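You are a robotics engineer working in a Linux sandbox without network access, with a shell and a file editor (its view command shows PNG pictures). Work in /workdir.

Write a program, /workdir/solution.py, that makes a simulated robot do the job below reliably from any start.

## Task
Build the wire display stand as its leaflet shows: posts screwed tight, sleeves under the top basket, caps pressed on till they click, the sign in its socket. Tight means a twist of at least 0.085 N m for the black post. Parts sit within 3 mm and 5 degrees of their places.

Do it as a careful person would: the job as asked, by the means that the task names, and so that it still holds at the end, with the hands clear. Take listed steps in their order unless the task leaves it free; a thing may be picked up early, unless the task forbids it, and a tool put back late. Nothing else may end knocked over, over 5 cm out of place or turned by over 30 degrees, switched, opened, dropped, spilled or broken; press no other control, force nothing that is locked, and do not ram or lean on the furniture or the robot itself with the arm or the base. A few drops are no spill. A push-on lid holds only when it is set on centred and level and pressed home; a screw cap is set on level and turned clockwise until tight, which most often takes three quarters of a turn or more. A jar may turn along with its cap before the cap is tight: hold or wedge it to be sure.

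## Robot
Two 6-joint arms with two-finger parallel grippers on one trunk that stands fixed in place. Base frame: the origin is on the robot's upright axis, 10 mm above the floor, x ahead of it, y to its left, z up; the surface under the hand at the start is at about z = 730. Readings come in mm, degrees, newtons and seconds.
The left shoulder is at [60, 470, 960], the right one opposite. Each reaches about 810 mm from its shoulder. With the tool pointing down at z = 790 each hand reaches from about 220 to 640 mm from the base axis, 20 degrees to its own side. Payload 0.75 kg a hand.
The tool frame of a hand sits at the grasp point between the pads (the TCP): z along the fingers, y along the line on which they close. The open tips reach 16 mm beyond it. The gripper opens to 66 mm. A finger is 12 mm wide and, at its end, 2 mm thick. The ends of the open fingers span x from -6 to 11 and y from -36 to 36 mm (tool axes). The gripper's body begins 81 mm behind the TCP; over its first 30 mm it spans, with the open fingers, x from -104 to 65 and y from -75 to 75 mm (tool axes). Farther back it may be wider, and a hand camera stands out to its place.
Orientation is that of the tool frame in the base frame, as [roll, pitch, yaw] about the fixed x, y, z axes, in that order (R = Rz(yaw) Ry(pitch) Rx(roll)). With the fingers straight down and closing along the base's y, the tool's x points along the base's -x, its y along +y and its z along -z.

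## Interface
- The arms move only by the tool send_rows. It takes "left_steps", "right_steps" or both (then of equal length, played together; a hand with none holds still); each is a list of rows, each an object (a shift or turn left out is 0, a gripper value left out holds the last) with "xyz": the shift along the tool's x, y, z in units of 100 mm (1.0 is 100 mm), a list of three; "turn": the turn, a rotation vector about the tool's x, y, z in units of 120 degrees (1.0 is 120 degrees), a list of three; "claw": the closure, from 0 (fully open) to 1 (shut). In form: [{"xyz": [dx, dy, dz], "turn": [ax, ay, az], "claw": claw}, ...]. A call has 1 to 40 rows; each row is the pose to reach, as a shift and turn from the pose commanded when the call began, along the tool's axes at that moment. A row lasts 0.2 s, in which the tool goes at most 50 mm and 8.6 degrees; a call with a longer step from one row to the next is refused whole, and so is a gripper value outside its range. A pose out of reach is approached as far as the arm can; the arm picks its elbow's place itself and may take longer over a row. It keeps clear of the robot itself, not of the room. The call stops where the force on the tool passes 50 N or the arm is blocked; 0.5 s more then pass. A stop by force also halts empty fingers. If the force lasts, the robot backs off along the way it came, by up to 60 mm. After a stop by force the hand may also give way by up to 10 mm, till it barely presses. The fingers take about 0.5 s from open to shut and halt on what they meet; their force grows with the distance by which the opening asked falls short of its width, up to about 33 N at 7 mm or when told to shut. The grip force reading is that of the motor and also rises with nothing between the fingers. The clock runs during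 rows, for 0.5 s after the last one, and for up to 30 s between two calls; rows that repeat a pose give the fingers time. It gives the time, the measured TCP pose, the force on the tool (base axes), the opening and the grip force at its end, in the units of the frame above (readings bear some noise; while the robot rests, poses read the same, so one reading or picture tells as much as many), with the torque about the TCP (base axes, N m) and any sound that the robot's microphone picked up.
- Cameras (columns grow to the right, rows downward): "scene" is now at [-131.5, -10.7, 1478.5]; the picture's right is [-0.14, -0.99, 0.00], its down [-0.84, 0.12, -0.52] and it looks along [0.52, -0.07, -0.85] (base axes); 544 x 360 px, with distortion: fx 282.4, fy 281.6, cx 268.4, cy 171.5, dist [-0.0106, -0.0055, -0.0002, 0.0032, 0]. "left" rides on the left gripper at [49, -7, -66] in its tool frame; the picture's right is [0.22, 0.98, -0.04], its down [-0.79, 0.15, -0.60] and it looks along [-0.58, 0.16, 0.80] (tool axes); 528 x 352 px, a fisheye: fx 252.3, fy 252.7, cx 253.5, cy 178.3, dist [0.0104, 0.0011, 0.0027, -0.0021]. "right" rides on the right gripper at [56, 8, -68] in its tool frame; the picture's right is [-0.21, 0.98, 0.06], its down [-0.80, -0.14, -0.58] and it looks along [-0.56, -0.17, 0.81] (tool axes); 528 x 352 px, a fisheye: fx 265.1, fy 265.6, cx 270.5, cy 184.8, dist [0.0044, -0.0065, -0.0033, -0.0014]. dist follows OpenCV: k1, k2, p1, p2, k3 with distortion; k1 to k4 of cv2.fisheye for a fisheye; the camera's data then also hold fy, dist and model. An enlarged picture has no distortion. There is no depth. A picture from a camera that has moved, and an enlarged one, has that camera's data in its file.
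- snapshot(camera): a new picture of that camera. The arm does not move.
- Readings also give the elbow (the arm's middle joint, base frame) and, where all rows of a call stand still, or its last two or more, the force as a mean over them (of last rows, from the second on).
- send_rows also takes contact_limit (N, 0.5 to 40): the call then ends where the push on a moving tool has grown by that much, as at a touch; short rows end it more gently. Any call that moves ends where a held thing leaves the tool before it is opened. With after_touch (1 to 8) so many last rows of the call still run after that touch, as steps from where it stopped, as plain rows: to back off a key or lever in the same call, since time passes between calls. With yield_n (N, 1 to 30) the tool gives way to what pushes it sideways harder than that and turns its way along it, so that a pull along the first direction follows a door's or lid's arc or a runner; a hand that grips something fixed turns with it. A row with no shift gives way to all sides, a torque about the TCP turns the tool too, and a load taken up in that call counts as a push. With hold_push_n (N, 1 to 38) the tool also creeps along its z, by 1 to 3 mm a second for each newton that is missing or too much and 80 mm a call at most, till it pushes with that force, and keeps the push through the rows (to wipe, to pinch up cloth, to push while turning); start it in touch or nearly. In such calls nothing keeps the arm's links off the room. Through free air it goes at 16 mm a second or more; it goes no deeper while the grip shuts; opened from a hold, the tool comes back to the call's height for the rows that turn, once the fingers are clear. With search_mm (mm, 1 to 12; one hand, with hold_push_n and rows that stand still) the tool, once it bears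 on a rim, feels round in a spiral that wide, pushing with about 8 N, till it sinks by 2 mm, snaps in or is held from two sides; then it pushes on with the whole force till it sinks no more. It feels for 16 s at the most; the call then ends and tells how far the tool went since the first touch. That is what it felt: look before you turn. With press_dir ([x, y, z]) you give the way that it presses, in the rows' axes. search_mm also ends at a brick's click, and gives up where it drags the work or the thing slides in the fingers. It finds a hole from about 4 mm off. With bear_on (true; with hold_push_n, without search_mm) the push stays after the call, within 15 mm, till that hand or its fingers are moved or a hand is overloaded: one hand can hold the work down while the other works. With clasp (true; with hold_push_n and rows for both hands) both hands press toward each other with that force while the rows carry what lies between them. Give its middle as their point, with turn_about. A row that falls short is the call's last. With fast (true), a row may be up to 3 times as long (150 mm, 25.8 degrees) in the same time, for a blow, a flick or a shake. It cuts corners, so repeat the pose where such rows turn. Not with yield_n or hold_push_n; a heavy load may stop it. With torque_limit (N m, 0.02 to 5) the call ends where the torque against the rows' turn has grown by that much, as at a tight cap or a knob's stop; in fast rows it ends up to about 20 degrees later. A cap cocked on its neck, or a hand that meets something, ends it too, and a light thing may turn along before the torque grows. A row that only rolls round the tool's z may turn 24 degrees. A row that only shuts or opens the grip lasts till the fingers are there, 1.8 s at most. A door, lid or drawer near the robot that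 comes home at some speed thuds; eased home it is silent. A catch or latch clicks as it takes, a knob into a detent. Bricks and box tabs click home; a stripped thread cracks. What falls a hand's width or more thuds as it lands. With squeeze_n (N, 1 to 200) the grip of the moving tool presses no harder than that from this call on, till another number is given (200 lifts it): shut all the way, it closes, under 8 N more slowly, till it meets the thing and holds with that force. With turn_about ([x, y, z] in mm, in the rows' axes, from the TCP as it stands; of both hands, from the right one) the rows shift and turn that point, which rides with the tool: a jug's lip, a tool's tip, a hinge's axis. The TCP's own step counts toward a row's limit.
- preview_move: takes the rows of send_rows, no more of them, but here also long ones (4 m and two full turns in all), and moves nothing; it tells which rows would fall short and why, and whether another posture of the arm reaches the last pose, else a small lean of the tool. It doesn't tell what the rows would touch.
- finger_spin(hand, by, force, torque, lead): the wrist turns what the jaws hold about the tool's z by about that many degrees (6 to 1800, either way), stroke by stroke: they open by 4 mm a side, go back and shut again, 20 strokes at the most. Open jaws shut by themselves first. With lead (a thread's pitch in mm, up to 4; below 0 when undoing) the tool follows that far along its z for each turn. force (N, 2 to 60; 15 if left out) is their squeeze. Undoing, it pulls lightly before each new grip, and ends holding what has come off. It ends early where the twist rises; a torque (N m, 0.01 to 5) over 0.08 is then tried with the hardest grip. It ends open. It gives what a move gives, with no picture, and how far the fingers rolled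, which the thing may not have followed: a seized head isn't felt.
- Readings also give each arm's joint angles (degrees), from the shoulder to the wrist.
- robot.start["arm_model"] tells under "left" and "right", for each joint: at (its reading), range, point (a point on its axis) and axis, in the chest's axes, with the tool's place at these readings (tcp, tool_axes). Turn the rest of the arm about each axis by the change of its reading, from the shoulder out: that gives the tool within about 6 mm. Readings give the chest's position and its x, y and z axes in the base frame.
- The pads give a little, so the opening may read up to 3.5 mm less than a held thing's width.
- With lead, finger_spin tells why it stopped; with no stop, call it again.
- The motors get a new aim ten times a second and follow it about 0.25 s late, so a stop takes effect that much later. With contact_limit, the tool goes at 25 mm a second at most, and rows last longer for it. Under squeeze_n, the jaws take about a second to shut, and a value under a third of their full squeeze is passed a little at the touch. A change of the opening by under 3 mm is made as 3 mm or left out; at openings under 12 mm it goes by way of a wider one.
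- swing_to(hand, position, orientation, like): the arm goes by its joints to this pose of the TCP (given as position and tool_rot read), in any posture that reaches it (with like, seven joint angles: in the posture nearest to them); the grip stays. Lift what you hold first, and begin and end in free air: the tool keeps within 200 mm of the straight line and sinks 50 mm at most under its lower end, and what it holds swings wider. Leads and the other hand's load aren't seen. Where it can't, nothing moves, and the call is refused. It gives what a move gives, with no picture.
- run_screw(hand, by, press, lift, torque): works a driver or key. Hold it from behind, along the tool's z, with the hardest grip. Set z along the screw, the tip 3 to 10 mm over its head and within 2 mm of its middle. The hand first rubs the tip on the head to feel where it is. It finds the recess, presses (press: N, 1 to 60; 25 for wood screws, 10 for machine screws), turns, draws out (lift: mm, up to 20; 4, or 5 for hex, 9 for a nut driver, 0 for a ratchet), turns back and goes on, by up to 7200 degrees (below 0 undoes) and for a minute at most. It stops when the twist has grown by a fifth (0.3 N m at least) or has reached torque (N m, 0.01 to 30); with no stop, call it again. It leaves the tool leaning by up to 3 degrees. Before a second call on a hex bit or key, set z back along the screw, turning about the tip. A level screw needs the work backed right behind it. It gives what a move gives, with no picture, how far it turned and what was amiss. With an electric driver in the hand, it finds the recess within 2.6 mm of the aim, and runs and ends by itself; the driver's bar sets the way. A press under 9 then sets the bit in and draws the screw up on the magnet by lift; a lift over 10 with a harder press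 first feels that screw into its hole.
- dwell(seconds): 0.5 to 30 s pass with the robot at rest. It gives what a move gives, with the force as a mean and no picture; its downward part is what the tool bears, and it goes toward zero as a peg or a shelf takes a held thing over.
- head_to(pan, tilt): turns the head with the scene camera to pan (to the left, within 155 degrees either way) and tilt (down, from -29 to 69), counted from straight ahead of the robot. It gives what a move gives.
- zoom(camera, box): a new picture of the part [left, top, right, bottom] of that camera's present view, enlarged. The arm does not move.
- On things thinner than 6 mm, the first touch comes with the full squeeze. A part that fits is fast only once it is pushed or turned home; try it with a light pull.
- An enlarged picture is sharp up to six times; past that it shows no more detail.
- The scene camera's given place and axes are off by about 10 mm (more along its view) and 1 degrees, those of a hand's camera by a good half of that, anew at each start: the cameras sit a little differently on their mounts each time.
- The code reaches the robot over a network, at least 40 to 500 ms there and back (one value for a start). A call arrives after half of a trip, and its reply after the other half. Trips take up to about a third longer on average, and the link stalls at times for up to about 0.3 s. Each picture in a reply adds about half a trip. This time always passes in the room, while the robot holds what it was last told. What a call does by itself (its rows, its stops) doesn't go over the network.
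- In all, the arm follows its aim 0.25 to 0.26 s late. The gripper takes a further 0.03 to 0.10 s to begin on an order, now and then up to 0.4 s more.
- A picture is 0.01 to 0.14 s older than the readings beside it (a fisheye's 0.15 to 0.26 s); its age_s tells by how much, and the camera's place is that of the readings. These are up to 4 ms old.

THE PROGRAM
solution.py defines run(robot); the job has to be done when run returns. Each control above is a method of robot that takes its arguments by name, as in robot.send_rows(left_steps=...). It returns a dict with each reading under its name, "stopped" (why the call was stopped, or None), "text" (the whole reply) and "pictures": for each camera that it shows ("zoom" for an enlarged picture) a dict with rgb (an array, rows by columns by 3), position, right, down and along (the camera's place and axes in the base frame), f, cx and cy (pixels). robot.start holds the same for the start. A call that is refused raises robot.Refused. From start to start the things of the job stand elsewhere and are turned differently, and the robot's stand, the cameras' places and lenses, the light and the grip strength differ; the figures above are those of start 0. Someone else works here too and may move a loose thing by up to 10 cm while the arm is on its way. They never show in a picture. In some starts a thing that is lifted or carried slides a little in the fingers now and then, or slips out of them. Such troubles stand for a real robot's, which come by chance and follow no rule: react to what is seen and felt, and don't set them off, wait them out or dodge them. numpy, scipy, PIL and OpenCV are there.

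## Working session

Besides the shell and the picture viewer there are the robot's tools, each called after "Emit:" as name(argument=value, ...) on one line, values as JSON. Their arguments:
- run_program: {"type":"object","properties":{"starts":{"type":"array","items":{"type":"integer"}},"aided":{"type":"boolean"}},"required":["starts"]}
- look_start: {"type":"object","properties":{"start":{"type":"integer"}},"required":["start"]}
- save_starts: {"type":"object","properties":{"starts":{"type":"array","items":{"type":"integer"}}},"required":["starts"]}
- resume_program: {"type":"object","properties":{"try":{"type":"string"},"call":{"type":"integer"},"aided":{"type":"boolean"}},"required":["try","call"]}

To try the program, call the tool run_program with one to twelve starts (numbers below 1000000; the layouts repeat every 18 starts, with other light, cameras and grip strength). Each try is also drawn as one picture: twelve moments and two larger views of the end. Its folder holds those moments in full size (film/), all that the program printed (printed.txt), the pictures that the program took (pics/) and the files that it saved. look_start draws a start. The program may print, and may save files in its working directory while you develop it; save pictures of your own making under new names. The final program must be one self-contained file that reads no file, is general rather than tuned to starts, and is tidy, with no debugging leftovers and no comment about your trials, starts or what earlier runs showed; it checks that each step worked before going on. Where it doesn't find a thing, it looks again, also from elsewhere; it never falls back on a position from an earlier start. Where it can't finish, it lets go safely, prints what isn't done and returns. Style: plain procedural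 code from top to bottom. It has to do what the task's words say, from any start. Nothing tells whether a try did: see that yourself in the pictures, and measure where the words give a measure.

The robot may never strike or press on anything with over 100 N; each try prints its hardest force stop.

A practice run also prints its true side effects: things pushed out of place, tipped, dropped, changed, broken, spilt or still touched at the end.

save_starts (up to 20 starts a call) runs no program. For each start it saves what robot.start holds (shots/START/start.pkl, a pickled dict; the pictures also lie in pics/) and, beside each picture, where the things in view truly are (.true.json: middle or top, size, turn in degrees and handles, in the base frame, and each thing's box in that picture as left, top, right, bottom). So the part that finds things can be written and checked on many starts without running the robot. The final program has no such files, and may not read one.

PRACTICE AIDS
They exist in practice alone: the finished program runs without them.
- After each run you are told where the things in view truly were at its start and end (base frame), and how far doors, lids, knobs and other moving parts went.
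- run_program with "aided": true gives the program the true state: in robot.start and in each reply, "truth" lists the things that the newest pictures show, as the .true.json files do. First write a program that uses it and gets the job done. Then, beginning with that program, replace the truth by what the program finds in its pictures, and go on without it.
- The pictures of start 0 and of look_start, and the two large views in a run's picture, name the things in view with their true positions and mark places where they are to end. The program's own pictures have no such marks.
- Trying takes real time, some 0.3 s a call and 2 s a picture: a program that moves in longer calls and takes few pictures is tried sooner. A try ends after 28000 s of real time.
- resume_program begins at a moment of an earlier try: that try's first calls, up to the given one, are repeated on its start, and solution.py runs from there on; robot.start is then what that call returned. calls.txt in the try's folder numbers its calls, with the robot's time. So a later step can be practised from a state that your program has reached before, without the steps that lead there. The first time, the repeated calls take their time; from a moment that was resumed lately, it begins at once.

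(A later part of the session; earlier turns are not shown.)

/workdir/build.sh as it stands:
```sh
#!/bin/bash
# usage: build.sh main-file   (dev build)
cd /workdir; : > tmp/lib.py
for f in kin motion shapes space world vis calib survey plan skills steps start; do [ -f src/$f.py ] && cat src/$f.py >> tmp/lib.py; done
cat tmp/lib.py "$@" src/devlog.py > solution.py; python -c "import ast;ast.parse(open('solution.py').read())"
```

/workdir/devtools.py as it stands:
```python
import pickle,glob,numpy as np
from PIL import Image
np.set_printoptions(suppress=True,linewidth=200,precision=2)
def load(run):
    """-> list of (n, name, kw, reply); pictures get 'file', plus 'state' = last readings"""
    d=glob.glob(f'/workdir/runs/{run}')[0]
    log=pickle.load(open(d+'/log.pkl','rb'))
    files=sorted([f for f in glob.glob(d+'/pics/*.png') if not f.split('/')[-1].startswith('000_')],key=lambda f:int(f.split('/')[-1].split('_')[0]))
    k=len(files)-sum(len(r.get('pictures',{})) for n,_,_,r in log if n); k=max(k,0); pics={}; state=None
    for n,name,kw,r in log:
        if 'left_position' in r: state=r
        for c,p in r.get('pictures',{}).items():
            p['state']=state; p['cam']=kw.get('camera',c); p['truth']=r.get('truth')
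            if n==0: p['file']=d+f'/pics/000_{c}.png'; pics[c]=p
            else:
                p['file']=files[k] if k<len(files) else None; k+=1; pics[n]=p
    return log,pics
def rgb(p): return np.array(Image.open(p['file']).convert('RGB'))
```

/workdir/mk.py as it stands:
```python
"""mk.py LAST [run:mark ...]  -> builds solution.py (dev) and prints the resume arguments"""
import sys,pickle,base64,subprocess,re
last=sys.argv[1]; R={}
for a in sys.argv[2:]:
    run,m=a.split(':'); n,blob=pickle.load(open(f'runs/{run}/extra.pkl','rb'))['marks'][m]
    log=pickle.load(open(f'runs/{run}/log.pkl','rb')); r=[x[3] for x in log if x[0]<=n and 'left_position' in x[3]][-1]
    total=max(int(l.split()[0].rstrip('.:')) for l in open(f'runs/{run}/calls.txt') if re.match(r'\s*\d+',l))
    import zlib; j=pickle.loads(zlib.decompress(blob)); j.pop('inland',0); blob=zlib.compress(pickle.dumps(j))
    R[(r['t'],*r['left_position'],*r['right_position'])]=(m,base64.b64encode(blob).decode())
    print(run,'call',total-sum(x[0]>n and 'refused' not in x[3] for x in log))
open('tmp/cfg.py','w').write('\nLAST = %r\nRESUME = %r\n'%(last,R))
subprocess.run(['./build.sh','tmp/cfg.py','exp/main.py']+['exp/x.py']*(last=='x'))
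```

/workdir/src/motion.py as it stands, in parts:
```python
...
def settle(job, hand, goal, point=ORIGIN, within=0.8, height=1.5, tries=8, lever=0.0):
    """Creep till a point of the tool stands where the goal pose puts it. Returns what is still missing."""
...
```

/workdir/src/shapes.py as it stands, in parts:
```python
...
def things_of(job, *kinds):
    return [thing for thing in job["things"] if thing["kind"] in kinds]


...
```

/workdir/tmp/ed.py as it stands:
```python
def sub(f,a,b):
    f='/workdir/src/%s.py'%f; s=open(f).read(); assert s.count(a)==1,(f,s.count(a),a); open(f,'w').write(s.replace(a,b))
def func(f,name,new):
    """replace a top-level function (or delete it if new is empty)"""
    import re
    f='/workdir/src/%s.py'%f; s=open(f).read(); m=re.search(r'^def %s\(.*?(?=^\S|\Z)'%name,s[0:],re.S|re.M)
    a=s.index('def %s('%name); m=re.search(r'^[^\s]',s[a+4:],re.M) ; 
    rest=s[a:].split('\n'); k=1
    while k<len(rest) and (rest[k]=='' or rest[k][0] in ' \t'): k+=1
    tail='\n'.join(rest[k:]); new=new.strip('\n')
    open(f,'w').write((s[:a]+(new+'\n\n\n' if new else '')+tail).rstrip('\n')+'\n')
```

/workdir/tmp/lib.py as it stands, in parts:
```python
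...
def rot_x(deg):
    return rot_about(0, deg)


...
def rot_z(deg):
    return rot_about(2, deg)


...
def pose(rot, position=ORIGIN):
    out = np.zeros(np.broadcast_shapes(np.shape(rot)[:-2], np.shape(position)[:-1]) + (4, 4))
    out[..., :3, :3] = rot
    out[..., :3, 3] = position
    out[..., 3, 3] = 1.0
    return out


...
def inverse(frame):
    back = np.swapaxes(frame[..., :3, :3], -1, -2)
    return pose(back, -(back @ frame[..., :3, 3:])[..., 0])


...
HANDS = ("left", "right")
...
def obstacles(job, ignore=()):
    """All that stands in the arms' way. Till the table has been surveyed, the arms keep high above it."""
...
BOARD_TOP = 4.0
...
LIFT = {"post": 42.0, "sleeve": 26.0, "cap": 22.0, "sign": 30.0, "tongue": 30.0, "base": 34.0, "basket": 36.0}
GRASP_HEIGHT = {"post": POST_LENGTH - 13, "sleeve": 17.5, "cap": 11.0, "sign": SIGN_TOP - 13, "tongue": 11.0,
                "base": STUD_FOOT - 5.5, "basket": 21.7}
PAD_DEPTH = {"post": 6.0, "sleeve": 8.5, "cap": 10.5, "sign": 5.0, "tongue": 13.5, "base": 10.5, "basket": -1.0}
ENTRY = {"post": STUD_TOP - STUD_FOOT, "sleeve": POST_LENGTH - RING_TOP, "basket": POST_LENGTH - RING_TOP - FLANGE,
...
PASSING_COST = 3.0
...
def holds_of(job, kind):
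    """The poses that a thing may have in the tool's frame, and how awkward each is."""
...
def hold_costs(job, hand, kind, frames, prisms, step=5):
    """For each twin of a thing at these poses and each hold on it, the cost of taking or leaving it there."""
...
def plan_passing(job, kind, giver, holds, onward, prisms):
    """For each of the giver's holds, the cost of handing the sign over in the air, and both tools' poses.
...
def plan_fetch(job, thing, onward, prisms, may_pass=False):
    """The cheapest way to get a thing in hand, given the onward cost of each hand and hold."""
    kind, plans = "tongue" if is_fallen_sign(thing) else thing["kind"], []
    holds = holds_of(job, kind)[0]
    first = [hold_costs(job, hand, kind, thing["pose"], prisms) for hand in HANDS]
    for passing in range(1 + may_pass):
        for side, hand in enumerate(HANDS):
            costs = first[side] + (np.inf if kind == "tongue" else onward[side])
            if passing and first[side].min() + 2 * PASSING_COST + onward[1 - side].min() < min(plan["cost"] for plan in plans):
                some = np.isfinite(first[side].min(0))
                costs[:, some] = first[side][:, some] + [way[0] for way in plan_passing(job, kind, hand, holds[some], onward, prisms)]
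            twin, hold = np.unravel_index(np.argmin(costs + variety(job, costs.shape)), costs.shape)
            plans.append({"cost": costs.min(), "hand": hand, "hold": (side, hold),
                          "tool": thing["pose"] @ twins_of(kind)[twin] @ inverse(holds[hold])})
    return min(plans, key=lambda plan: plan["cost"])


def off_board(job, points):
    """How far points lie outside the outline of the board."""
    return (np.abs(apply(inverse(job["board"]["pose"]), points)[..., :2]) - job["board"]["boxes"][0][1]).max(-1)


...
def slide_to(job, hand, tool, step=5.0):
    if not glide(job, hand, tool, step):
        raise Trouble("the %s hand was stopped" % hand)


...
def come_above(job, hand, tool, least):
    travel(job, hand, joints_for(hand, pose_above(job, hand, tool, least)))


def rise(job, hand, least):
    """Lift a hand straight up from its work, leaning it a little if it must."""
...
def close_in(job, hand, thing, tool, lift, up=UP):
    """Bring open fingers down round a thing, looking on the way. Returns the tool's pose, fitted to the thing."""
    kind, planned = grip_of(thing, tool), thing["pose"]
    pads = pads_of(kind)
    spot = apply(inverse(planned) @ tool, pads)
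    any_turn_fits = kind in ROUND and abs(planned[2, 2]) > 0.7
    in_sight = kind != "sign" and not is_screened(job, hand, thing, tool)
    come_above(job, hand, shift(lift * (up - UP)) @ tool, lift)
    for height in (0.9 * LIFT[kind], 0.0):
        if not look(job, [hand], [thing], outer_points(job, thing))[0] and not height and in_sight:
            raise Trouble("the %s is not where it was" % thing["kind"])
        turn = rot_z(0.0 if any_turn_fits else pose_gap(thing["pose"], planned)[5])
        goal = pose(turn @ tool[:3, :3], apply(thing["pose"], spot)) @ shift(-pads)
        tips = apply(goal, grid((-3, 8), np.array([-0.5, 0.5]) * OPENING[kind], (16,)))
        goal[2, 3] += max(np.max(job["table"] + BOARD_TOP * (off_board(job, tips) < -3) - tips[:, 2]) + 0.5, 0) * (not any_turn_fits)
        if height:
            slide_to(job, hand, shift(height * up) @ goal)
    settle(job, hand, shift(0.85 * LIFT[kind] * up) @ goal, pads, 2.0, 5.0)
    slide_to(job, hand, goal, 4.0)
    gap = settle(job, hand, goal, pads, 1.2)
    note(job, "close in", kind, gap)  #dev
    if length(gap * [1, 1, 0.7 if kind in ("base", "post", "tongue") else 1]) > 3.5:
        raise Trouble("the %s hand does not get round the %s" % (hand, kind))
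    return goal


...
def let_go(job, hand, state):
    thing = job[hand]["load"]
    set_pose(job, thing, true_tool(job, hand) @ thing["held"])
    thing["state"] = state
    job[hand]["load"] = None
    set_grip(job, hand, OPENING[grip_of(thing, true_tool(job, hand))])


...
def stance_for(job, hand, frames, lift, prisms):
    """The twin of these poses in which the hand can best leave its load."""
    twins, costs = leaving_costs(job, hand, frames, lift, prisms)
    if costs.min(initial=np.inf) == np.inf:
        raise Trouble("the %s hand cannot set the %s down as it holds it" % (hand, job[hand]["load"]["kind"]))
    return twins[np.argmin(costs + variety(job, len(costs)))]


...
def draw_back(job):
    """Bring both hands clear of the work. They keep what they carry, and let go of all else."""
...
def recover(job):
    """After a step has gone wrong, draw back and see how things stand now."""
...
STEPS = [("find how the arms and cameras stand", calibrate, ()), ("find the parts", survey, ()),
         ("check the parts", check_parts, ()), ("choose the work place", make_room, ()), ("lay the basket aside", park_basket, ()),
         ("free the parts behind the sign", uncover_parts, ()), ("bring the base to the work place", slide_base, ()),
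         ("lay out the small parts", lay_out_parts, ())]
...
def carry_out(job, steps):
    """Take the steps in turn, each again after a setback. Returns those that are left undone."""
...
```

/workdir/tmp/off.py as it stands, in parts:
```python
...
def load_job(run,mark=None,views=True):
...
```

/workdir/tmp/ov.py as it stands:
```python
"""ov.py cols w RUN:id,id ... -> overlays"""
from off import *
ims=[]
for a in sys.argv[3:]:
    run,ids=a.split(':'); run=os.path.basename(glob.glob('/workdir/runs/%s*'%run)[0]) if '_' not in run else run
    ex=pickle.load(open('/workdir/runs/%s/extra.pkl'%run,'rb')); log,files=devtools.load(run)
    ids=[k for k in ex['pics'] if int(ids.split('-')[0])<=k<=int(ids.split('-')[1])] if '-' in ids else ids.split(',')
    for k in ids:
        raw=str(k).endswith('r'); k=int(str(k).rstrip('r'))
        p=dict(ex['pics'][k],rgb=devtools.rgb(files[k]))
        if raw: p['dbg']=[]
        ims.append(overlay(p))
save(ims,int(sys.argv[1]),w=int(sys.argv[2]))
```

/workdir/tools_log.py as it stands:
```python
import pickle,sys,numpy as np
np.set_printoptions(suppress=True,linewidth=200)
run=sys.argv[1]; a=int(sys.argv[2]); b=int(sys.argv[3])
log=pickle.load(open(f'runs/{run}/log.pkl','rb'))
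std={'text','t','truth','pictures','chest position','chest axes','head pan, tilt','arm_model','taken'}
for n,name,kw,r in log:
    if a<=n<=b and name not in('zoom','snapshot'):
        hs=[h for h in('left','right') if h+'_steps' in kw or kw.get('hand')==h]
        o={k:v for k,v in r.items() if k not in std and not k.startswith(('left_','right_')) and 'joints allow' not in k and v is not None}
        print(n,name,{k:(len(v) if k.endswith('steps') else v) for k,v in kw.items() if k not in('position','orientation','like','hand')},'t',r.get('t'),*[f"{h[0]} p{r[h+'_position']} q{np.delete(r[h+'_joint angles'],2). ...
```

```bash
cd /workdir && sed -n '/identify sign \[0.5/,$p' runs/051_start169/notes.txt | head -40 | cut -c1-200; python tools_log.py 051_start169 108 128 | cut -c1-330
```

```text
97 identify sign [0.5  0.84 0.84 0.87 0.83] [ 542.06 -149.05  774.25] 110.84
97   fit 94 sign 0.88 298 [-0.1  -0.33  0.64] [-0.2   0.58  0.51]
97   fit 97 sign 0.84 342 [-0.    0.   -0.01] [ 0.   -0.01 -0.  ]
102   fit 102 sign 0.82 350 [ 0.9  -0.01  0.1 ] [-1.2   2.01  0.36]
106   fit 106 sign 0.93 350 [-0.66 -0.07 -0.08] [ 1.   -1.27  0.39]
106 fetch sign 0 right 11.30 3.46
110   fit 110 sign 0.94 279 [-0.29 -0.01  0.06] [ 0.04 -0.33 -0.01]
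113   fit 113 sign 0.92 197 [ 0.04 -0.03 -0.01] [-0.06  0.11 -0.11]
114 close in tongue [-0.61  0.49 -0.23]
115 grip right tongue 17.60 [0.58 0.   0.19]
116 MARK has-sign0
118   fit 118 sign 0.67 90 [-13.33   0.11  -0.6 ] [ 0.41  2.81 -0.83]
118 pass tongue 13.54
119 heard: thud
119 stop stopped in row 13 (right hand): the held thing left the tool; the commanded pose is now the measured one
119 TROUBLE fit_part > pass_on > travel <run_path>.Trouble: the right arm was stopped on its way
128 shelf base 0.73 [ 0.3  -0.37 -0.13  0.03  0.17  0.07]
129   fit 129 base 0.87 1753 [0.21 0.1  0.01] [ 0.09 -0.19 -0.65]
190 found sign [0.16, 0.11, 0.11, 0.73, 0.23] [0.   0.1  0.   0.52 0.88 0.46 0.38 0.   0.   0.   0.  ]
190 fixture moved (array([ 85.08, 204.86]), 120) [-54.52  -0.7    0.     0.     0.   162.  ]
203 identify sign [0.37 0.63 0.63 0.69 0.71] [525.72 -22.59 748.48] 90.70
203   fit 198 sign 0.72 286 [ 0.75  0.25 -1.9 ] [-0.67  0.26 -0.74]
203   fit 203 sign 0.67 251 [-0.76 -0.18  0.3 ] [ 0.1  -0.09  0.44]
209   fit 209 sign 0.71 247 [ 0.88  0.42 -0.69] [-1.39  0.02  0.22]
217   fit 217 sign 0.78 323 [-0.26  0.25  0.05] [ 1.76 -0.48  0.08]
217 fetch sign 0 left inf 144.25
217 fetch sign 0 left inf 144.25
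217 fetch sign 0 left inf 144.25
217 TROUBLE fit_part > fetch <run_path>.Trouble: no hand can bring the sign to the stand
227 shelf base 0.70 [-0.21 -0.13  0.2  -0.    0.02 -0.03]
228   fit 228 base 0.92 1776 [ 0.22  0.08 -0.02] [ 0.12 -0.02 -0.69]
238 identify sign [0.46 0.8  0.8  0.74 0.69] [524.97 -20.1  747.33] 90.48
238   fit 235 sign 0.78 290 [ 0.59 -0.14  0.77] [0.39 1.91 2.01]
238   fit 238 sign 0.83 309 [ 0.02 -0.01 -0.03] [ 0.03 -0.01  0.  ]
243   fit 243 sign 0.68 275 [ 1.19 -0.08 -1.27] [ 0.81 -1.91 -1.24]
250   fit 250 sign 0.68 230 [-1.39  0.1   1.05] [-0.27  2.38  2.38]
250 fetch sign 0 left inf 144.68
250 fetch sign 0 left inf 144.68
250 fetch sign 0 left inf 144.68
250 TROUBLE fit_part > fetch <run_path>.Trouble: no hand can bring the sign to the stand
108 swing_to {} t 2313.5 r p[551.4,-153.7,842.4] q[33.4,56.2,40.6,-1.7,82.0,29.3] F[16.0,10.8,-1.3] M[-0.1,0.19,-0.02] w33.7 g0.0 {}
109 dwell {'seconds': 0.5} t 2314.8 {}
111 send_rows {'right_steps': 7} t 2317.5 r p[551.0,-157.0,807.7] q[33.1,58.1,43.5,-1.7,77.7,29.4] F[-3.0,-1.8,2.7] M[-0.08,0.23,0.0] w33.7 g0.1 {}
112 dwell {'seconds': 0.5} t 2318.7 {}
114 send_rows {'right_steps': 7} t 2321.3 r p[552.8,-156.1,782.1] q[33.1,60.1,44.7,-1.7,74.1,29.5] F[1.0,1.1,3.0] M[-0.16,0.17,-0.01] w33.7 g0.1 {}
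115 send_rows {'right_steps': 1, 'squeeze_n': 200} t 2322.3 r p[553.0,-155.8,781.2] q[33.1,60.1,44.8,-1.7,73.7,29.5] F[10.7,7.9,-1.4] M[-0.17,0.16,0.0] w17.6 g33.1 {}
116 send_rows {'right_steps': 11} t 2325.4 r p[553.6,-155.2,843.5] q[33.1,55.4,41.8,-1.7,80.7,29.2] F[7.1,4.4,-2.9] M[0.08,-0.19,-0.01] w17.5 g33.4 {}
117 dwell {'seconds': 0.5} t 2326.7 {}
119 send_rows {'right_steps': 13} t 2335.5 r p[568.8,-80.4,921.2] q[37.3,38.4,66.1,0.9,39.5,15.2] F[-0.5,-1.6,-0.2] M[0.1,0.0,0.0] w0.0 g26.0 {'stopped': 'stopped in row 13 (right hand): the held thing left the tool; the commanded pose is now the measured one', 'heard': 'thud', 'stopped in row 13 (right hand)': 'the held thing l
120 send_rows {'right_steps': 1, 'squeeze_n': 200} t 2336.4 r p[568.8,-80.4,921.2] q[37.3,38.4,66.1,0.9,39.5,15.2] F[-0.7,-0.8,-0.7] M[0.1,-0.03,-0.03] w0.0 g26.1 {}
121 send_rows {'right_steps': 1, 'squeeze_n': 200} t 2337.7 r p[568.7,-80.0,920.8] q[37.3,38.4,66.3,1.0,39.3,15.2] F[6.6,5.1,1.2] M[-0.2,0.16,-0.02] w34.0 g0.0 {}
122 swing_to {} t 2339.7 r p[429.3,-248.4,990.3] q[32.9,-1.8,110.8,-6.4,42.2,10.2] F[6.8,4.3,0.0] M[0.15,-0.11,0.01] w34.0 g0.0 {}
123 swing_to {} t 2341.2 r p[300.1,-333.5,1011.6] q[29.7,-29.4,129.9,-0.1,57.0,-29.4] F[5.3,3.4,1.2] M[0.05,-0.2,0.02] w34.0 g0.0 {}
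124 dwell {'seconds': 0.5} t 2342.4 {}
125 send_rows {'left_steps': 1, 'squeeze_n': 200} t 2343.4 l p[306.3,327.9,1015.9] q[30.8,-29.6,130.0,-1.5,54.2,0.7] F[-3.2,1.7,-1.7] M[0.02,-0.11,0.0] w65.9 g0.0 {}
126 swing_to {} t 2346.1 l p[408.1,138.6,1055.1] q[40.9,31.5,45.3,6.8,108.7,-7.1] F[-9.2,8.6,-5.1] M[-0.07,-0.19,0.02] w65.9 g0.1 {}
127 dwell {'seconds': 0.5} t 2347.3 {}
```

```bash
cd /workdir/tmp && python ov.py 3 500 051_start169:106,113,118
```

```text
(no output)
```

View /workdir/tmp/s.png

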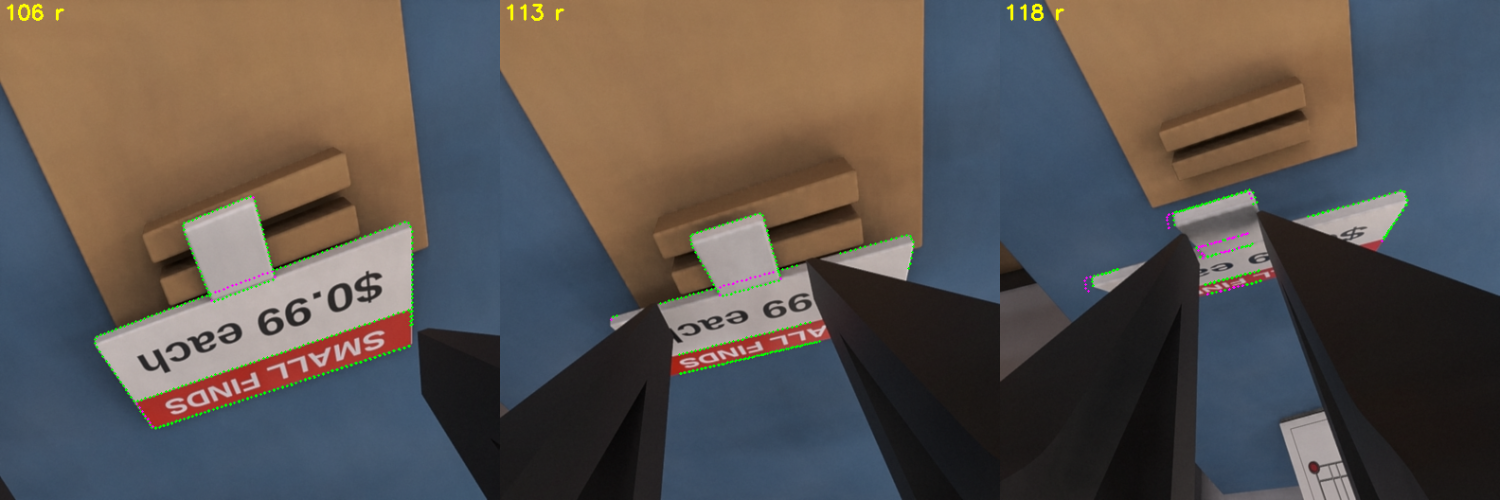

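```bash
cd /workdir/tmp && sed -n '/^def settle/,/^def /p;/^def nudge/,/^def /p;/^def glide/,/^def /p' ../src/motion.py; python - <<'EOF'
from ed import *
sub('plan','"tongue": 13.5','"tongue": 8.0')
sub('plan','"tongue": 11.0','"tongue": 10.0')
sub('skills','''        goal[2, 3] += max(np.max(job["table"] + BOARD_TOP * (off_board(job, tips) < -3) - tips[:, 2]) + 0.5, 0) * (not any_turn_fits)
''','''        floor = job["table"] + BOARD_TOP * (off_board(job, tips) < -3) + (-2.5 if kind == "tongue" else 0.5)
        goal[2, 3] += max(np.max(floor - tips[:, 2]), 0) * (not any_turn_fits)
''')
sub('skills','''    gap = settle(job, hand, goal, pads, 1.2)
''','''    gap = settle(job, hand, goal, pads, 1.2, 6.0 if kind == "tongue" else 1.5)
''')
sub('skills','0.7 if kind in ("base", "post", "tongue") else 1]','{"base": 0.7, "post": 0.7, "tongue": 0.4}.get(kind, 1)]')
EOF
cd .. && python mk.py sign0 049_start169:cap2
```

```text
def glide(job, hand, goal, step=10.0, point=ORIGIN, **options):
    """Move the true tool along a straight line, step mm a row."""
    return follow(job, hand, straight_joints(hand, true_joints(job, hand), goal, step, point), **options)


def nudge(job, hand, wanted, point=ORIGIN, lever=0.0, learn=True, rows=1):
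def nudge(job, hand, wanted, point=ORIGIN, lever=0.0, learn=True, rows=1):
    """Shift and turn the tool a little, by as few joints as will do it, since each joint that moves adds its error.

    The shift is that of the given point of the tool; a degree of turn counts as lever millimetres.
    """
    q = true_joints(job, hand)
    weight = np.append([1.0, 1.0, 0.3], lever * np.array([0.3, 0.3, 1.0]))
    slopes = jacobian(hand, q, point)[1] * weight[:, None]
    choices = []
    for used in grid(*[(0, 1)] * 6):
        step = np.linalg.lstsq(np.vstack([slopes * used, 0.4 * np.eye(6)]), np.append(wanted * weight, np.zeros(6)), rcond=None)[0]
        cost = length(slopes @ step - wanted * weight) ** 2 + used @ [0.12, 0.1, 0.2, 0.6, 0.2, 0.1] + 0.4 * step @ step
        choices.append((cost, step))
    return follow(job, hand, np.linspace(q, q + min(choices, key=lambda choice: choice[0])[1], rows + 1)[1:], learn)


def settle(job, hand, goal, point=ORIGIN, within=0.8, height=1.5, tries=8, lever=0.0):
def settle(job, hand, goal, point=ORIGIN, within=0.8, height=1.5, tries=8, lever=0.0):
    """Creep till a point of the tool stands where the goal pose puts it. Returns what is still missing."""
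    for attempt in range(tries + 1):
        gap = pose_gap(goal, true_tool(job, hand), point)
        miss = max(np.hypot(length(gap[:2]), lever * gap[5]) / within, (abs(gap[2]) + lever * length(gap[3:5]) / 2) / height)
        aligned = length(gap[3:]) < 1.2 or attempt > 1
        if attempt == tries or job[hand]["force"][2] > 15 or (miss < max(1, attempt / 2.5) and aligned):
            return gap[:3]
        if aligned and length(gap[:3]) < 6:
            nudge(job, hand, gap, point, lever)
        else:
            glide(job, hand, goal, 6.0, point)


def swing(job, hand, q, halvings=3):
049_start169 call 1407
```

Emit:
resume_program(try="049_start169", call=1407, aided=true)

```text
start 169: the program ran to its end; ended at 2457 s after 204 calls; force stops 0; side effects: none; picture: runs/052_start169/film.png
truly, at the start (base frame, mm): stand base middle [601.0, 92.0, 778.0], turned -78.0 degrees; top basket middle [435.0, 39.0, 757.0], turned -86.0 degrees; price sign middle [539.0, -153.0, 785.0], turned -83.0 degrees; tapered sleeve middle [504.0, -241.0, 758.0], turned 87.0 degrees; tapered sleeve middle [653.0, -181.0, 758.0], turned -116.0 degrees; tapered sleeve middle [496.0, -191.0, 762.0], turned 28.0 degrees; tapered sleeve middle [590.0, -168.0, 760.0], turned 6.0 degrees; black post middle [382.0, 280.0, 820.0], turned -169.0 degrees; post cap middle [416.0, -146.0, 757.0], turned 98.0 degrees; black post middle [433.0, 291.0, 820.0], turned -35.0 degrees; post cap middle [607.0, -90.0, 754.0], turned 64.0 degrees; black post middle [484.0, 301.0, 820.0], turned 51.0 degrees; post cap middle [336.0, -159.0, 754.0], turned -94.0 degrees; black post middle [534.0, 312.0, 820.0], turned -102.0 degrees; post cap middle [433.0, -230.0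, 754.0], turned 136.0 degrees; cork parts board middle [475.0, -152.0, 754.0], turned -85.0 degrees
truly, at the end (base frame, mm): stand base middle [415.0, 44.0, 778.0], turned -101.0 degrees; top basket middle [415.0, 44.0, 907.0], turned -102.0 degrees; price sign middle [478.0, 31.0, 937.0], turned 78.0 degrees; tapered sleeve middle [492.0, 134.0, 905.0], turned -140.0 degrees; black post middle [491.0, 134.0, 871.0], turned 176.0 degrees; post cap middle [450.0, -69.0, 940.0], turned 105.0 degrees; black post middle [381.0, 157.0, 871.0], turned -87.0 degrees; post cap middle [491.0, 134.0, 940.0], turned -74.0 degrees; black post middle [450.0, -69.0, 871.0], turned 84.0 degrees; post cap middle [339.0, -46.0, 940.0], turned 123.0 degrees; post holder middle [458.0, 296.0, 761.0], turned -78.0 degrees; red tray middle [367.0, 482.0, 752.0], turned -88.0 degrees; desk lamp middle [574.0, -458.0, 1134.0], turned -50.0 degrees; cork parts board middle [475.0, -155.0, 754.0], turned -85.0 degrees; desk lamp switch middle [659.0, -448.0, 928.0], slid to -0.0 (shut 0.0, open 2.0); price block middle [394.0, 645.0, 767.0], turned -34.0 degrees
truly, parts that move: desk lamp switch slides from 0 (shut) to 2 (open) mm: -0 at the start, -0 to -0 on the way, -0 at the end; ink pad lid turns from 0 (shut) to 175 (open) degrees: -0 at the start, -0 to -0 on the way, -0 at the end
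Setback: the sign is not where it was.
DONE []
real 339 s, cpu 38 s
```

```bash
cd /workdir && sed -n '/fetch sign/,$p' runs/052_start169/notes.txt | head -40 | cut -c1-200
```

```text
107 fetch sign 0 right 11.39 3.57
111   fit 111 sign 0.93 269 [-0.41 -0.06  0.03] [ 0.35 -0.42  0.23]
114   fit 114 sign 0.91 179 [0.08 0.   0.02] [-0.1   0.02  0.07]
115 close in tongue [-0.75  0.33 -1.59]
116 grip right tongue 17.60 [0.82 0.   1.54]
117 MARK has-sign0
119   fit 119 sign 0.86 82 [-0.11  0.45  0.64] [ 0.33 -0.36  0.58]
119 pass tongue 11.34
129   fit 129 sign 0.90 301 [ 0.56 -0.   -0.48] [-3.01  3.07 -1.03]
134   fit 134 sign 1.00 137 [-0.1  -0.04 -0.06] [-0.02  0.54 -0.42]
137   fit 137 sign 0.86 96 [-0.03  0.01  0.05] [-0.09 -0.44 -0.39]
138 close in sign [-0.03 -0.13 -0.16]
139 grip left sign 2.70 [-0.06 -0.    0.17]
146   fit 146 sign 0.94 100 [ 0.21 -0.01  0.36] [ 0.41  0.14 -0.82]
155   fit 154 sign 1.00 81 [ 0.05 -0.08 -0.02] [-0.03  0.04  0.12]
155   fit 154 basket 0.85 219 [-0.14  0.25 -0.02] [ 0.37  0.29 -0.44]
155   fit 155 sign 0.67 74 [ 0.07 -0.04 -0.1 ] [ 0.91 -0.54  0.76]
155   fit 155 basket 0.66 668 [-0.24  0.06 -0.17] [-1.34  0.37 -0.07]
159   fit 158 sign 1.00 83 [ 0.03 -0.07 -0.07] [ 0.09  0.09 -0.01]
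159   fit 158 basket 0.88 306 [-0.04  0.19  0.03] [-0.01 -0.07 -0.88]
159   fit 159 sign 0.82 142 [ 0.14 -0.03  0.01] [2.09 0.22 1.09]
159   fit 159 basket 0.64 570 [-0.13  0.03 -0.16] [-1.73 -0.06  0.42]
163   fit 162 sign 1.00 86 [ 0.05 -0.09 -0.09] [0.1  0.15 0.  ]
163   fit 162 basket 0.90 317 [-0.09  0.13  0.01] [ 0.14 -0.34 -0.03]
163   fit 163 sign 0.79 167 [ 0.05  0.23 -0.12] [ 1.53 -0.04  0.63]
163   fit 163 basket 0.56 473 [-0.15 -0.02 -0.16] [-1.61 -0.22  1.02]
172 probe sign 0 [-0.12 -0.6   6.4 ] [0.23 1.46 0.95] [-4.4  3.5  3.6]
176   fit 175 sign 1.00 84 [ 0.04 -0.15 -0.07] [0.16 0.12 0.  ]
176   fit 175 basket 0.89 321 [-0.05  0.08  0.03] [ 0.09 -0.4   0.29]
176   fit 176 sign 0.81 162 [ 0.1   0.08 -0.11] [1.7  0.27 0.21]
176   fit 176 basket 0.60 518 [-0.09 -0.1  -0.12] [-1.65 -0.66  0.86]
180   fit 179 sign 1.00 87 [ 0.05 -0.12 -0.08] [0.11 0.14 0.01]
180   fit 179 basket 0.91 327 [-0.06  0.12 -0.  ] [-0.03 -0.43 -0.29]
180   fit 180 sign 0.77 171 [ 0.04  0.2  -0.1 ] [1.75 0.09 0.64]
180   fit 180 basket 0.55 466 [-0.09 -0.12 -0.13] [-1.72 -0.35  0.53]
187 probe sign 1 [ 0.17 -0.29  2.82] [-0.07 -0.07 -4.07] [-5.6  3.8 -1.6]
190   fit 189 sign 1.00 93 [ 0.06 -0.15 -0.09] [0.15 0.15 0.  ]
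190   fit 189 basket 0.94 342 [-0.05  0.08 -0.  ] [-0.11 -0.04  0.38]
190   fit 190 sign 0.69 166 [ 0.06  0.14 -0.15] [ 1.33  0.13 -0.13]
190   fit 190 basket 0.48 404 [-0.1  -0.12 -0.16] [-1.51  0.02  0.68]
```

```bash
cd /workdir && cat exp/main.py; cat > exp/x.py <<'EOF'


def experiment(job):
    global seat_costs
    sign = things_of(job, "sign")[0]
    spot = pose(rot_z(-80.0) @ rot_x(-90.0), [590, -170, job["table"] + 6.5])
    tool = spot @ inverse(sign["held"])
    come_above(job, "right", tool, 30.0)
    slide_to(job, "right", tool, 3.0)
    let_go(job, "right", "loose")
    rise(job, "right", 40.0)
    sign["state"] = "lost"
    plain = seat_costs
    seat_costs = lambda *a: plain(*a) + np.array([[np.inf], [0]])
    job["attempt"] = 1
    recover(job)
    print(carry_out(job, STEPS[-1:]))
    draw_back(job)
EOF
python mk.py x 052_start169:has-sign0
```

```text
NAMES = ["cal", "survey", "check", "place", "park", "uncover", "base", "layout"] + ["%s%d" % d for _, _, d in STEPS[8:]]
def trace(job):
    import sys
    note(job, "TROUBLE", " > ".join(f.name for f in traceback.extract_tb(sys.exc_info()[2])[1:]), traceback.format_exc().splitlines()[-1][:200])
    job["troubles"] = job.get("troubles", 0) + 1
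    if job["troubles"] > 7: raise RuntimeError("too many troubles")
def leaflet(job):
    target = np.array([770.0, job["base"]["pose"][1, 3], job["table"] + 150]); park(job, "right")
    q, cams = viewpoints(job, "left", target, (330, 380, 430), (-30, 0, 30))
    travel(job, "left", q[np.argmin(unit(cams - target)[:, 0] + length(cams - target) / 2000)])
    note(job, "leaflet", take_picture(job, "left", around(shift(target), 10, 230, 140))["n"])
def run(robot):
    first = 0
    if RESUME:
        key = min(RESUME, key=lambda k: abs(k[0] - robot.start["t"]) + np.abs(np.array(k[1:]) - (list(robot.start["left_position"]) + list(robot.start["right_position"]))).sum())
        name, blob = RESUME[key]
        job = thaw(robot, base64.b64decode(blob)); note_readings(job, robot.start); job["troubles"] = 0
        first = NAMES.index(name.split("-")[-1]) + ("-" not in name)
    else:
        job = new_job(robot)
        if carry_out(job, STEPS[:2]): return
        first = 2
    if LAST == 'x': return experiment(job)
    undone = carry_out(job, STEPS[first:NAMES.index(LAST) + 1])
    succeeds(job, draw_back)
    print("undone: " + undone[0][0] if undone else "DONE", job["unsure"])
052_start169 call 1524
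```

```bash
cd /workdir && python - <<'EOF'
s=open('exp/x.py').read()
s=s.replace('''    spot = pose(rot_z(-80.0) @ rot_x(-90.0), [590, -170, job["table"] + 6.5])
''','''    spots = pose(rot_z(np.arange(-100.0, -60, 10)) @ rot_x(-96.0), [600, -200, job["table"] + 10])
    spot = stance_for(job, "right", spots, 30.0, obstacles(job))
''')
open('exp/x.py','w').write(s)
EOF
python mk.py x 052_start169:has-sign0
```

```text
052_start169 call 1524
```

Emit:
resume_program(try="052_start169", call=1524, aided=true)

```text
start 169: the program ran to its end; ended at 2684 s after 229 calls; force stops 0; side effects: none; picture: runs/053_start169/film.png
truly, at the start (base frame, mm): stand base middle [601.0, 92.0, 778.0], turned -78.0 degrees; top basket middle [435.0, 39.0, 757.0], turned -86.0 degrees; price sign middle [539.0, -153.0, 785.0], turned -83.0 degrees; tapered sleeve middle [504.0, -241.0, 758.0], turned 87.0 degrees; tapered sleeve middle [653.0, -181.0, 758.0], turned -116.0 degrees; tapered sleeve middle [496.0, -191.0, 762.0], turned 28.0 degrees; tapered sleeve middle [590.0, -168.0, 760.0], turned 6.0 degrees; black post middle [382.0, 280.0, 820.0], turned -169.0 degrees; post cap middle [416.0, -146.0, 757.0], turned 98.0 degrees; black post middle [433.0, 291.0, 820.0], turned -35.0 degrees; post cap middle [607.0, -90.0, 754.0], turned 64.0 degrees; black post middle [484.0, 301.0, 820.0], turned 51.0 degrees; post cap middle [336.0, -159.0, 754.0], turned -94.0 degrees; black post middle [534.0, 312.0, 820.0], turned -102.0 degrees; post cap middle [433.0, -230.0, 754.0], turned 136.0 degrees; cork parts board middle [475.0, -152.0, 754.0], turned -85.0 degrees
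truly, at the end (base frame, mm): stand base middle [415.0, 44.0, 778.0], turned -101.0 degrees; top basket middle [416.0, 44.0, 907.0], turned -102.0 degrees; price sign middle [634.0, -213.0, 748.0], turned -102.0 degrees; tapered sleeve middle [450.0, -68.0, 905.0], turned 70.0 degrees; black post middle [491.0, 134.0, 871.0], turned 176.0 degrees; post cap middle [450.0, -69.0, 940.0], turned 105.0 degrees; black post middle [381.0, 157.0, 871.0], turned -87.0 degrees; post cap middle [491.0, 134.0, 940.0], turned -74.0 degrees; black post middle [450.0, -69.0, 871.0], turned 84.0 degrees; post cap middle [339.0, -46.0, 940.0], turned 123.0 degrees; post holder middle [458.0, 296.0, 761.0], turned -78.0 degrees; red tray middle [367.0, 482.0, 752.0], turned -88.0 degrees; desk lamp middle [574.0, -458.0, 1134.0], turned -50.0 degrees; cork parts board middle [475.0, -155.0, 754.0], turned -85.0 degrees; desk lamp switch middle [659.0, -448.0, 928.0], slid to -0.0 (shut 0.0, open 2.0); price block middle [394.0, 645.0, 767.0], turned -34.0 degrees
truly, parts that move: desk lamp switch slides from 0 (shut) to 2 (open) mm: -0 at the start, -0 to -0 on the way, -0 at the end
Setback: no hand can bring the sign to the stand.
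Setback: no hand can bring the sign to the stand.
Setback: no hand can bring the sign to the stand.
Setback: no hand can bring the sign to the stand.
Setback: no hand can bring the sign to the stand.
Setback: no hand can bring the sign to the stand.
[('fit the sign', <function fit_part at 0x7f3f48826fc0>, ('sign', 0))]
real 351 s, cpu 42 s
```

```bash
cd /workdir && grep -v 'fit.*basket' runs/053_start169/notes.txt | head -60 | cut -c1-200
```

```text
13 shelf base 0.71 [-0.26 -0.51  0.22  0.08  0.14  0.09]
14   fit 14 base 0.91 1879 [ 0.17  0.07 -0.03] [ 0.13 -0.14 -0.6 ]
64 found sign [0.13, 0.12, 0.1, 0.94] [0.   0.   0.   0.56 0.96 0.45 0.39]
73 identify sign [0.57 0.67 0.78 0.67 0.82] [ 602.8  -200.79  748.12] 89.61
73   fit 70 sign 0.88 297 [-0.4  -0.08  0.23] [-0.11 -0.33 -0.19]
73   fit 73 sign 0.74 337 [ 0.01  0.01 -0.01] [-0.    0.02  0.01]
77   fit 77 sign 0.74 342 [ 0.24  0.05 -0.12] [0.32 0.26 0.16]
82   fit 82 sign 0.89 303 [-0.32 -0.03  0.18] [-0.32 -0.35 -0.52]
82 fetch sign 0 left inf 143.77
82 fetch sign 0 left inf 143.77
82 fetch sign 0 left inf 143.77
82 TROUBLE fit_part > fetch <run_path>.Trouble: no hand can bring the sign to the stand
88 shelf base 0.71 [ 0.21  0.73  0.14  0.14 -0.12  0.  ]
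89   fit 89 base 0.88 1696 [ 0.26  0.12 -0.06] [ 0.1   0.1  -0.85]
101 identify sign [0.8  0.8  0.89 0.8  0.62] [ 602.55 -200.44  748.72] 90.00
101   fit 96 sign 0.91 333 [ 0.12  0.13 -0.22] [-0.44  0.42  0.4 ]
101   fit 101 sign 0.89 300 [-0.01 -0.    0.  ] [ 0.01 -0.02 -0.01]
105   fit 105 sign 0.91 326 [ 0.09  0.08 -0.19] [ 0.42  0.13 -0.02]
109   fit 109 sign 0.78 331 [ 0.07 -0.09  0.21] [ 0.62 -0.45  0.34]
109 fetch sign 0 left inf 143.82
109 fetch sign 0 left inf 143.82
109 fetch sign 0 left inf 143.82
109 TROUBLE fit_part > fetch <run_path>.Trouble: no hand can bring the sign to the stand
117 shelf base 0.77 [-0.1  -0.3  -0.13  0.04  0.15  0.09]
118   fit 118 base 0.91 1836 [ 0.16  0.13 -0.  ] [ 0.12 -0.09 -0.92]
128 identify sign [0.64 0.62 0.66 0.85 0.81] [ 602.68 -200.92  748.08] 89.62
128   fit 125 sign 0.95 388 [-0.5  -0.01  0.04] [-0.23 -0.64  0.09]
128   fit 128 sign 0.73 338 [ 0.02 -0.01  0.01] [ 0.    0.01 -0.  ]
132   fit 132 sign 0.89 355 [ 0.23  0.08 -0.1 ] [-0.07  0.2  -0.32]
136   fit 136 sign 0.76 326 [ 0.2  -0.14  0.25] [ 0.1  -0.03  0.54]
136 fetch sign 0 left inf 143.56
136 fetch sign 0 left inf 143.56
136 fetch sign 0 left inf 143.56
136 TROUBLE fit_part > fetch <run_path>.Trouble: no hand can bring the sign to the stand
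144 shelf base 0.79 [ 0.21 -0.25  0.25  0.   -0.1   0.01]
145   fit 145 base 0.77 1682 [ 0.38  0.06 -0.08] [ 0.    0.13 -0.66]
156 identify sign [0.65 0.88 0.88 0.88 0.72] [ 602.43 -200.54  748.58] 90.04
156   fit 152 sign 0.87 351 [ 0.3   0.2  -0.25] [-0.07  0.33 -0.02]
156   fit 156 sign 0.89 306 [-0. -0. -0.] [ 0. -0. -0.]
160   fit 160 sign 0.89 307 [-0.12 -0.1   0.14] [-0.09 -0.17  0.14]
164   fit 164 sign 0.86 364 [ 0.22  0.04 -0.04] [ 0.33 -0.04  0.39]
164 fetch sign 0 left inf 143.96
164 fetch sign 0 left inf 143.96
164 fetch sign 0 left inf 143.96
164 TROUBLE fit_part > fetch <run_path>.Trouble: no hand can bring the sign to the stand
173 shelf base 0.80 [ 0.02  0.04 -0.11  0.16  0.09  0.04]
174   fit 174 base 0.84 1840 [ 0.3   0.07 -0.07] [-0.02  0.1  -0.95]
184 identify sign [0.5  0.84 0.85 0.85 0.86] [ 602.91 -201.16  748.67] 89.80
184   fit 181 sign 0.91 330 [-0.19  0.13 -0.23] [-0.71  0.3  -0.73]
184   fit 184 sign 0.78 330 [-0.08 -0.01  0.03] [-0.01 -0.12 -0.03]
188   fit 188 sign 0.89 324 [ 0.15  0.2  -0.3 ] [-0.27  0.3   0.76]
194   fit 194 sign 0.88 297 [-0.1  -0.14  0.18] [ 0.38 -0.3  -0.47]
194 fetch sign 0 left inf 143.88
194 fetch sign 0 left inf 143.88
194 fetch sign 0 left inf 143.88
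194 TROUBLE fit_part > fetch <run_path>.Trouble: no hand can bring the sign to the stand
200 shelf base 0.79 [ 0.01 -0.36  0.01  0.11  0.    0.09]
201   fit 201 base 0.82 1792 [ 0.3   0.05 -0.07] [-0.07  0.15 -0.86]
214 identify sign [0.73 0.8  0.81 0.8  0.73] [ 602.34 -200.65  748.57] 90.06
214   fit 208 sign 0.90 325 [ 0.21  0.16 -0.3 ] [-0.48  0.17  0.56]
```

```bash
cd /workdir && ./build.sh && cd tmp && cat > v4.py <<'EOF'
from off import *
job=load_job('049_start169','cap2',False); job['verbose']=0
sign=things_of(job,'sign')[0]
for fr in (pose(rot_z(-102.0)@rot_x(-90.0),[602.5,-200.5,748.5]),pose(rot_z(-100.0)@rot_x(-90.0),[525,-21,748.5])):
    sign['pose']=fr
    pr=obstacles(job,[sign,job['board']])
    for h in HANDS: print(h,hold_costs(job,h,'tongue',sign['pose'],pr).min(0))
onward=seat_costs(job,'sign')
back=np.array([w[0] for w in plan_passing(job,'sign','left',holds_of(job,'sign')[0],onward,pr)]); print(back.reshape(5,-1).min(1), onward.reshape(2,5,-1).min(2))
EOF
python v4.py
```

```text
left [inf inf inf inf inf inf inf inf inf inf inf inf inf inf inf inf inf inf inf inf inf inf inf inf inf inf inf inf inf inf]
right [ inf  inf  inf  inf  inf  inf  inf 2.95 1.25 1.12 1.23 1.65 2.37  inf  inf  inf  inf  inf  inf  inf  inf  inf  inf 0.91 0.67 0.84 1.3  2.17 5.71  inf]
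left [inf inf inf inf inf inf inf inf inf inf inf inf inf inf inf inf inf inf inf inf inf inf inf inf inf inf inf inf inf inf]
right [inf inf inf inf inf inf inf inf inf inf inf inf inf inf inf inf inf inf inf inf inf inf inf inf inf inf inf inf inf inf]
[9.15 8.01 7.45 7.31 6.61] [[1.31 1.64 1.89 3.17 3.41]
 [1.37 1.6  2.18 3.06 3.67]]
```

```bash
cd /workdir/tmp && python - <<'EOF'
from ed import *
sub('plan','2 * PASSING_COST + onward[1 - side].min() <','2 * PASSING_COST + onward.min() <')
EOF
cd .. && python mk.py x 052_start169:has-sign0
```

```text
052_start169 call 1524
```

Emit:
resume_program(try="052_start169", call=1524, aided=true)

```text
start 169: the program ran to its end; ended at 2570 s after 165 calls; force stops 0; side effects: none; picture: runs/054_start169/film.png
truly, at the start (base frame, mm): stand base middle [601.0, 92.0, 778.0], turned -78.0 degrees; top basket middle [435.0, 39.0, 757.0], turned -86.0 degrees; price sign middle [539.0, -153.0, 785.0], turned -83.0 degrees; tapered sleeve middle [504.0, -241.0, 758.0], turned 87.0 degrees; tapered sleeve middle [653.0, -181.0, 758.0], turned -116.0 degrees; tapered sleeve middle [496.0, -191.0, 762.0], turned 28.0 degrees; tapered sleeve middle [590.0, -168.0, 760.0], turned 6.0 degrees; black post middle [382.0, 280.0, 820.0], turned -169.0 degrees; post cap middle [416.0, -146.0, 757.0], turned 98.0 degrees; black post middle [433.0, 291.0, 820.0], turned -35.0 degrees; post cap middle [607.0, -90.0, 754.0], turned 64.0 degrees; black post middle [484.0, 301.0, 820.0], turned 51.0 degrees; post cap middle [336.0, -159.0, 754.0], turned -94.0 degrees; black post middle [534.0, 312.0, 820.0], turned -102.0 degrees; post cap middle [433.0, -230.0, 754.0], turned 136.0 degrees; cork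 parts board middle [475.0, -152.0, 754.0], turned -85.0 degrees
truly, at the end (base frame, mm): stand base middle [415.0, 44.0, 778.0], turned -101.0 degrees; top basket middle [414.0, 44.0, 907.0], turned -102.0 degrees; price sign middle [476.0, 31.0, 937.0], turned 78.0 degrees; tapered sleeve middle [491.0, 135.0, 905.0], turned -140.0 degrees; black post middle [491.0, 134.0, 871.0], turned 176.0 degrees; post cap middle [450.0, -69.0, 940.0], turned 105.0 degrees; black post middle [381.0, 157.0, 871.0], turned -87.0 degrees; post cap middle [491.0, 134.0, 940.0], turned -74.0 degrees; black post middle [450.0, -69.0, 871.0], turned 84.0 degrees; post cap middle [339.0, -46.0, 940.0], turned 123.0 degrees; post holder middle [458.0, 296.0, 761.0], turned -78.0 degrees; red tray middle [367.0, 482.0, 752.0], turned -88.0 degrees; desk lamp middle [574.0, -458.0, 1134.0], turned -50.0 degrees; cork parts board middle [475.0, -155.0, 754.0], turned -85.0 degrees; desk lamp switch middle [659.0, -448.0, 928.0], slid to -0.0 (shut 0.0, open 2.0); price block middle [394.0, 645.0, 767.0], turned -34.0 degrees
truly, parts that move: desk lamp switch slides from 0 (shut) to 2 (open) mm: -0 at the start, -0 to -0 on the way, -0 at the end; ink pad lid turns from 0 (shut) to 175 (open) degrees: -0 at the start, -0 to -0 on the way, -0 at the end
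[]
real 263 s, cpu 28 s
```

```bash
cd /workdir && grep -v 'fit.*basket' runs/054_start169/notes.txt | sed -n '/fetch sign/,$p' | head -30 | cut -c1-200
```

```text
86 fetch sign 0 right 19.32 12.27
90   fit 90 sign 0.95 272 [-0.15 -0.   -0.12] [0.05 0.39 0.32]
93   fit 93 sign 0.93 211 [0.02 0.01 0.06] [ 0.12 -0.11  0.03]
99 close in tongue [-1.96  0.36 -2.72]
100 grip right tongue 17.80 [ 2.57 -0.    2.19]
101 MARK has-sign0
103   fit 103 sign 0.89 107 [-0.37  0.95  0.45] [-0.48 -0.19  0.74]
103 pass tongue 18.69
113   fit 113 sign 0.93 322 [ 0.38 -0.18 -0.43] [ 0.72 -1.08 -2.87]
118   fit 118 sign 0.98 87 [-0.04  0.06  0.08] [ 0.19  0.45 -0.18]
121   fit 121 sign 0.98 114 [-0.06  0.02  0.01] [ 0.11 -0.02  0.35]
122 close in sign [ 0.59 -0.8   0.98]
123 grip left sign 2.70 [-0.46 -0.   -0.66]
128   fit 128 sign 0.97 134 [0.11 0.05 0.47] [-0.25  0.24  0.32]
135   fit 134 sign 0.94 101 [ 0.    0.07 -0.01] [-0.1  -0.01  0.04]
135   fit 135 sign 0.74 17 [ 0.04 -0.03  0.04] [0.51 0.3  0.84]
135   fit 134 sign 0.93 100 [ 0.    0.04 -0.01] [-0.05 -0.    0.04]
135   fit 135 sign 0.74 17 [ 0.04 -0.07  0.04] [0.6  0.28 0.84]
139   fit 138 sign 0.94 120 [0.07 0.06 0.  ] [-0.12  0.06  0.16]
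139   fit 139 sign 0.74 118 [-0.11  0.12 -0.07] [ 2.46 -1.31  0.58]
143   fit 142 sign 0.91 119 [ 0.11 -0.02  0.  ] [-0.05  0.12  0.11]
143   fit 143 sign 0.73 125 [ 0.01 -0.02 -0.08] [ 1.27 -0.88 -0.18]
150 probe sign 0 [0.16 0.28 4.1 ] [-0.6  -1.03 -6.27] [-6.1  4.3 -0.5]
153   fit 152 sign 0.91 124 [0.09 0.02 0.01] [-0.26  0.09  0.28]
153   fit 153 sign 0.71 167 [ 0.09  0.14 -0.16] [ 0.57 -0.26  0.54]
153 seen [-0.27 -0.24 -6.18] [ 0.45  0.71 -0.11]
154 down [ 0.68 -0.17 -0.04] [13.  -8.6  1.6]
156   fit 156 sign 0.51 127 [ 0.   -0.13 -0.06] [ 1.23 -0.3   0.87]
156 witness [0.62 0.43 0.2 ]
161   fit 160 sign 0.96 124 [ 0.18 -0.24  0.14] [-0.83  0.78 -0.47]
```

```bash
cd /workdir
python mk.py sign0
```

```text
(no output)
```

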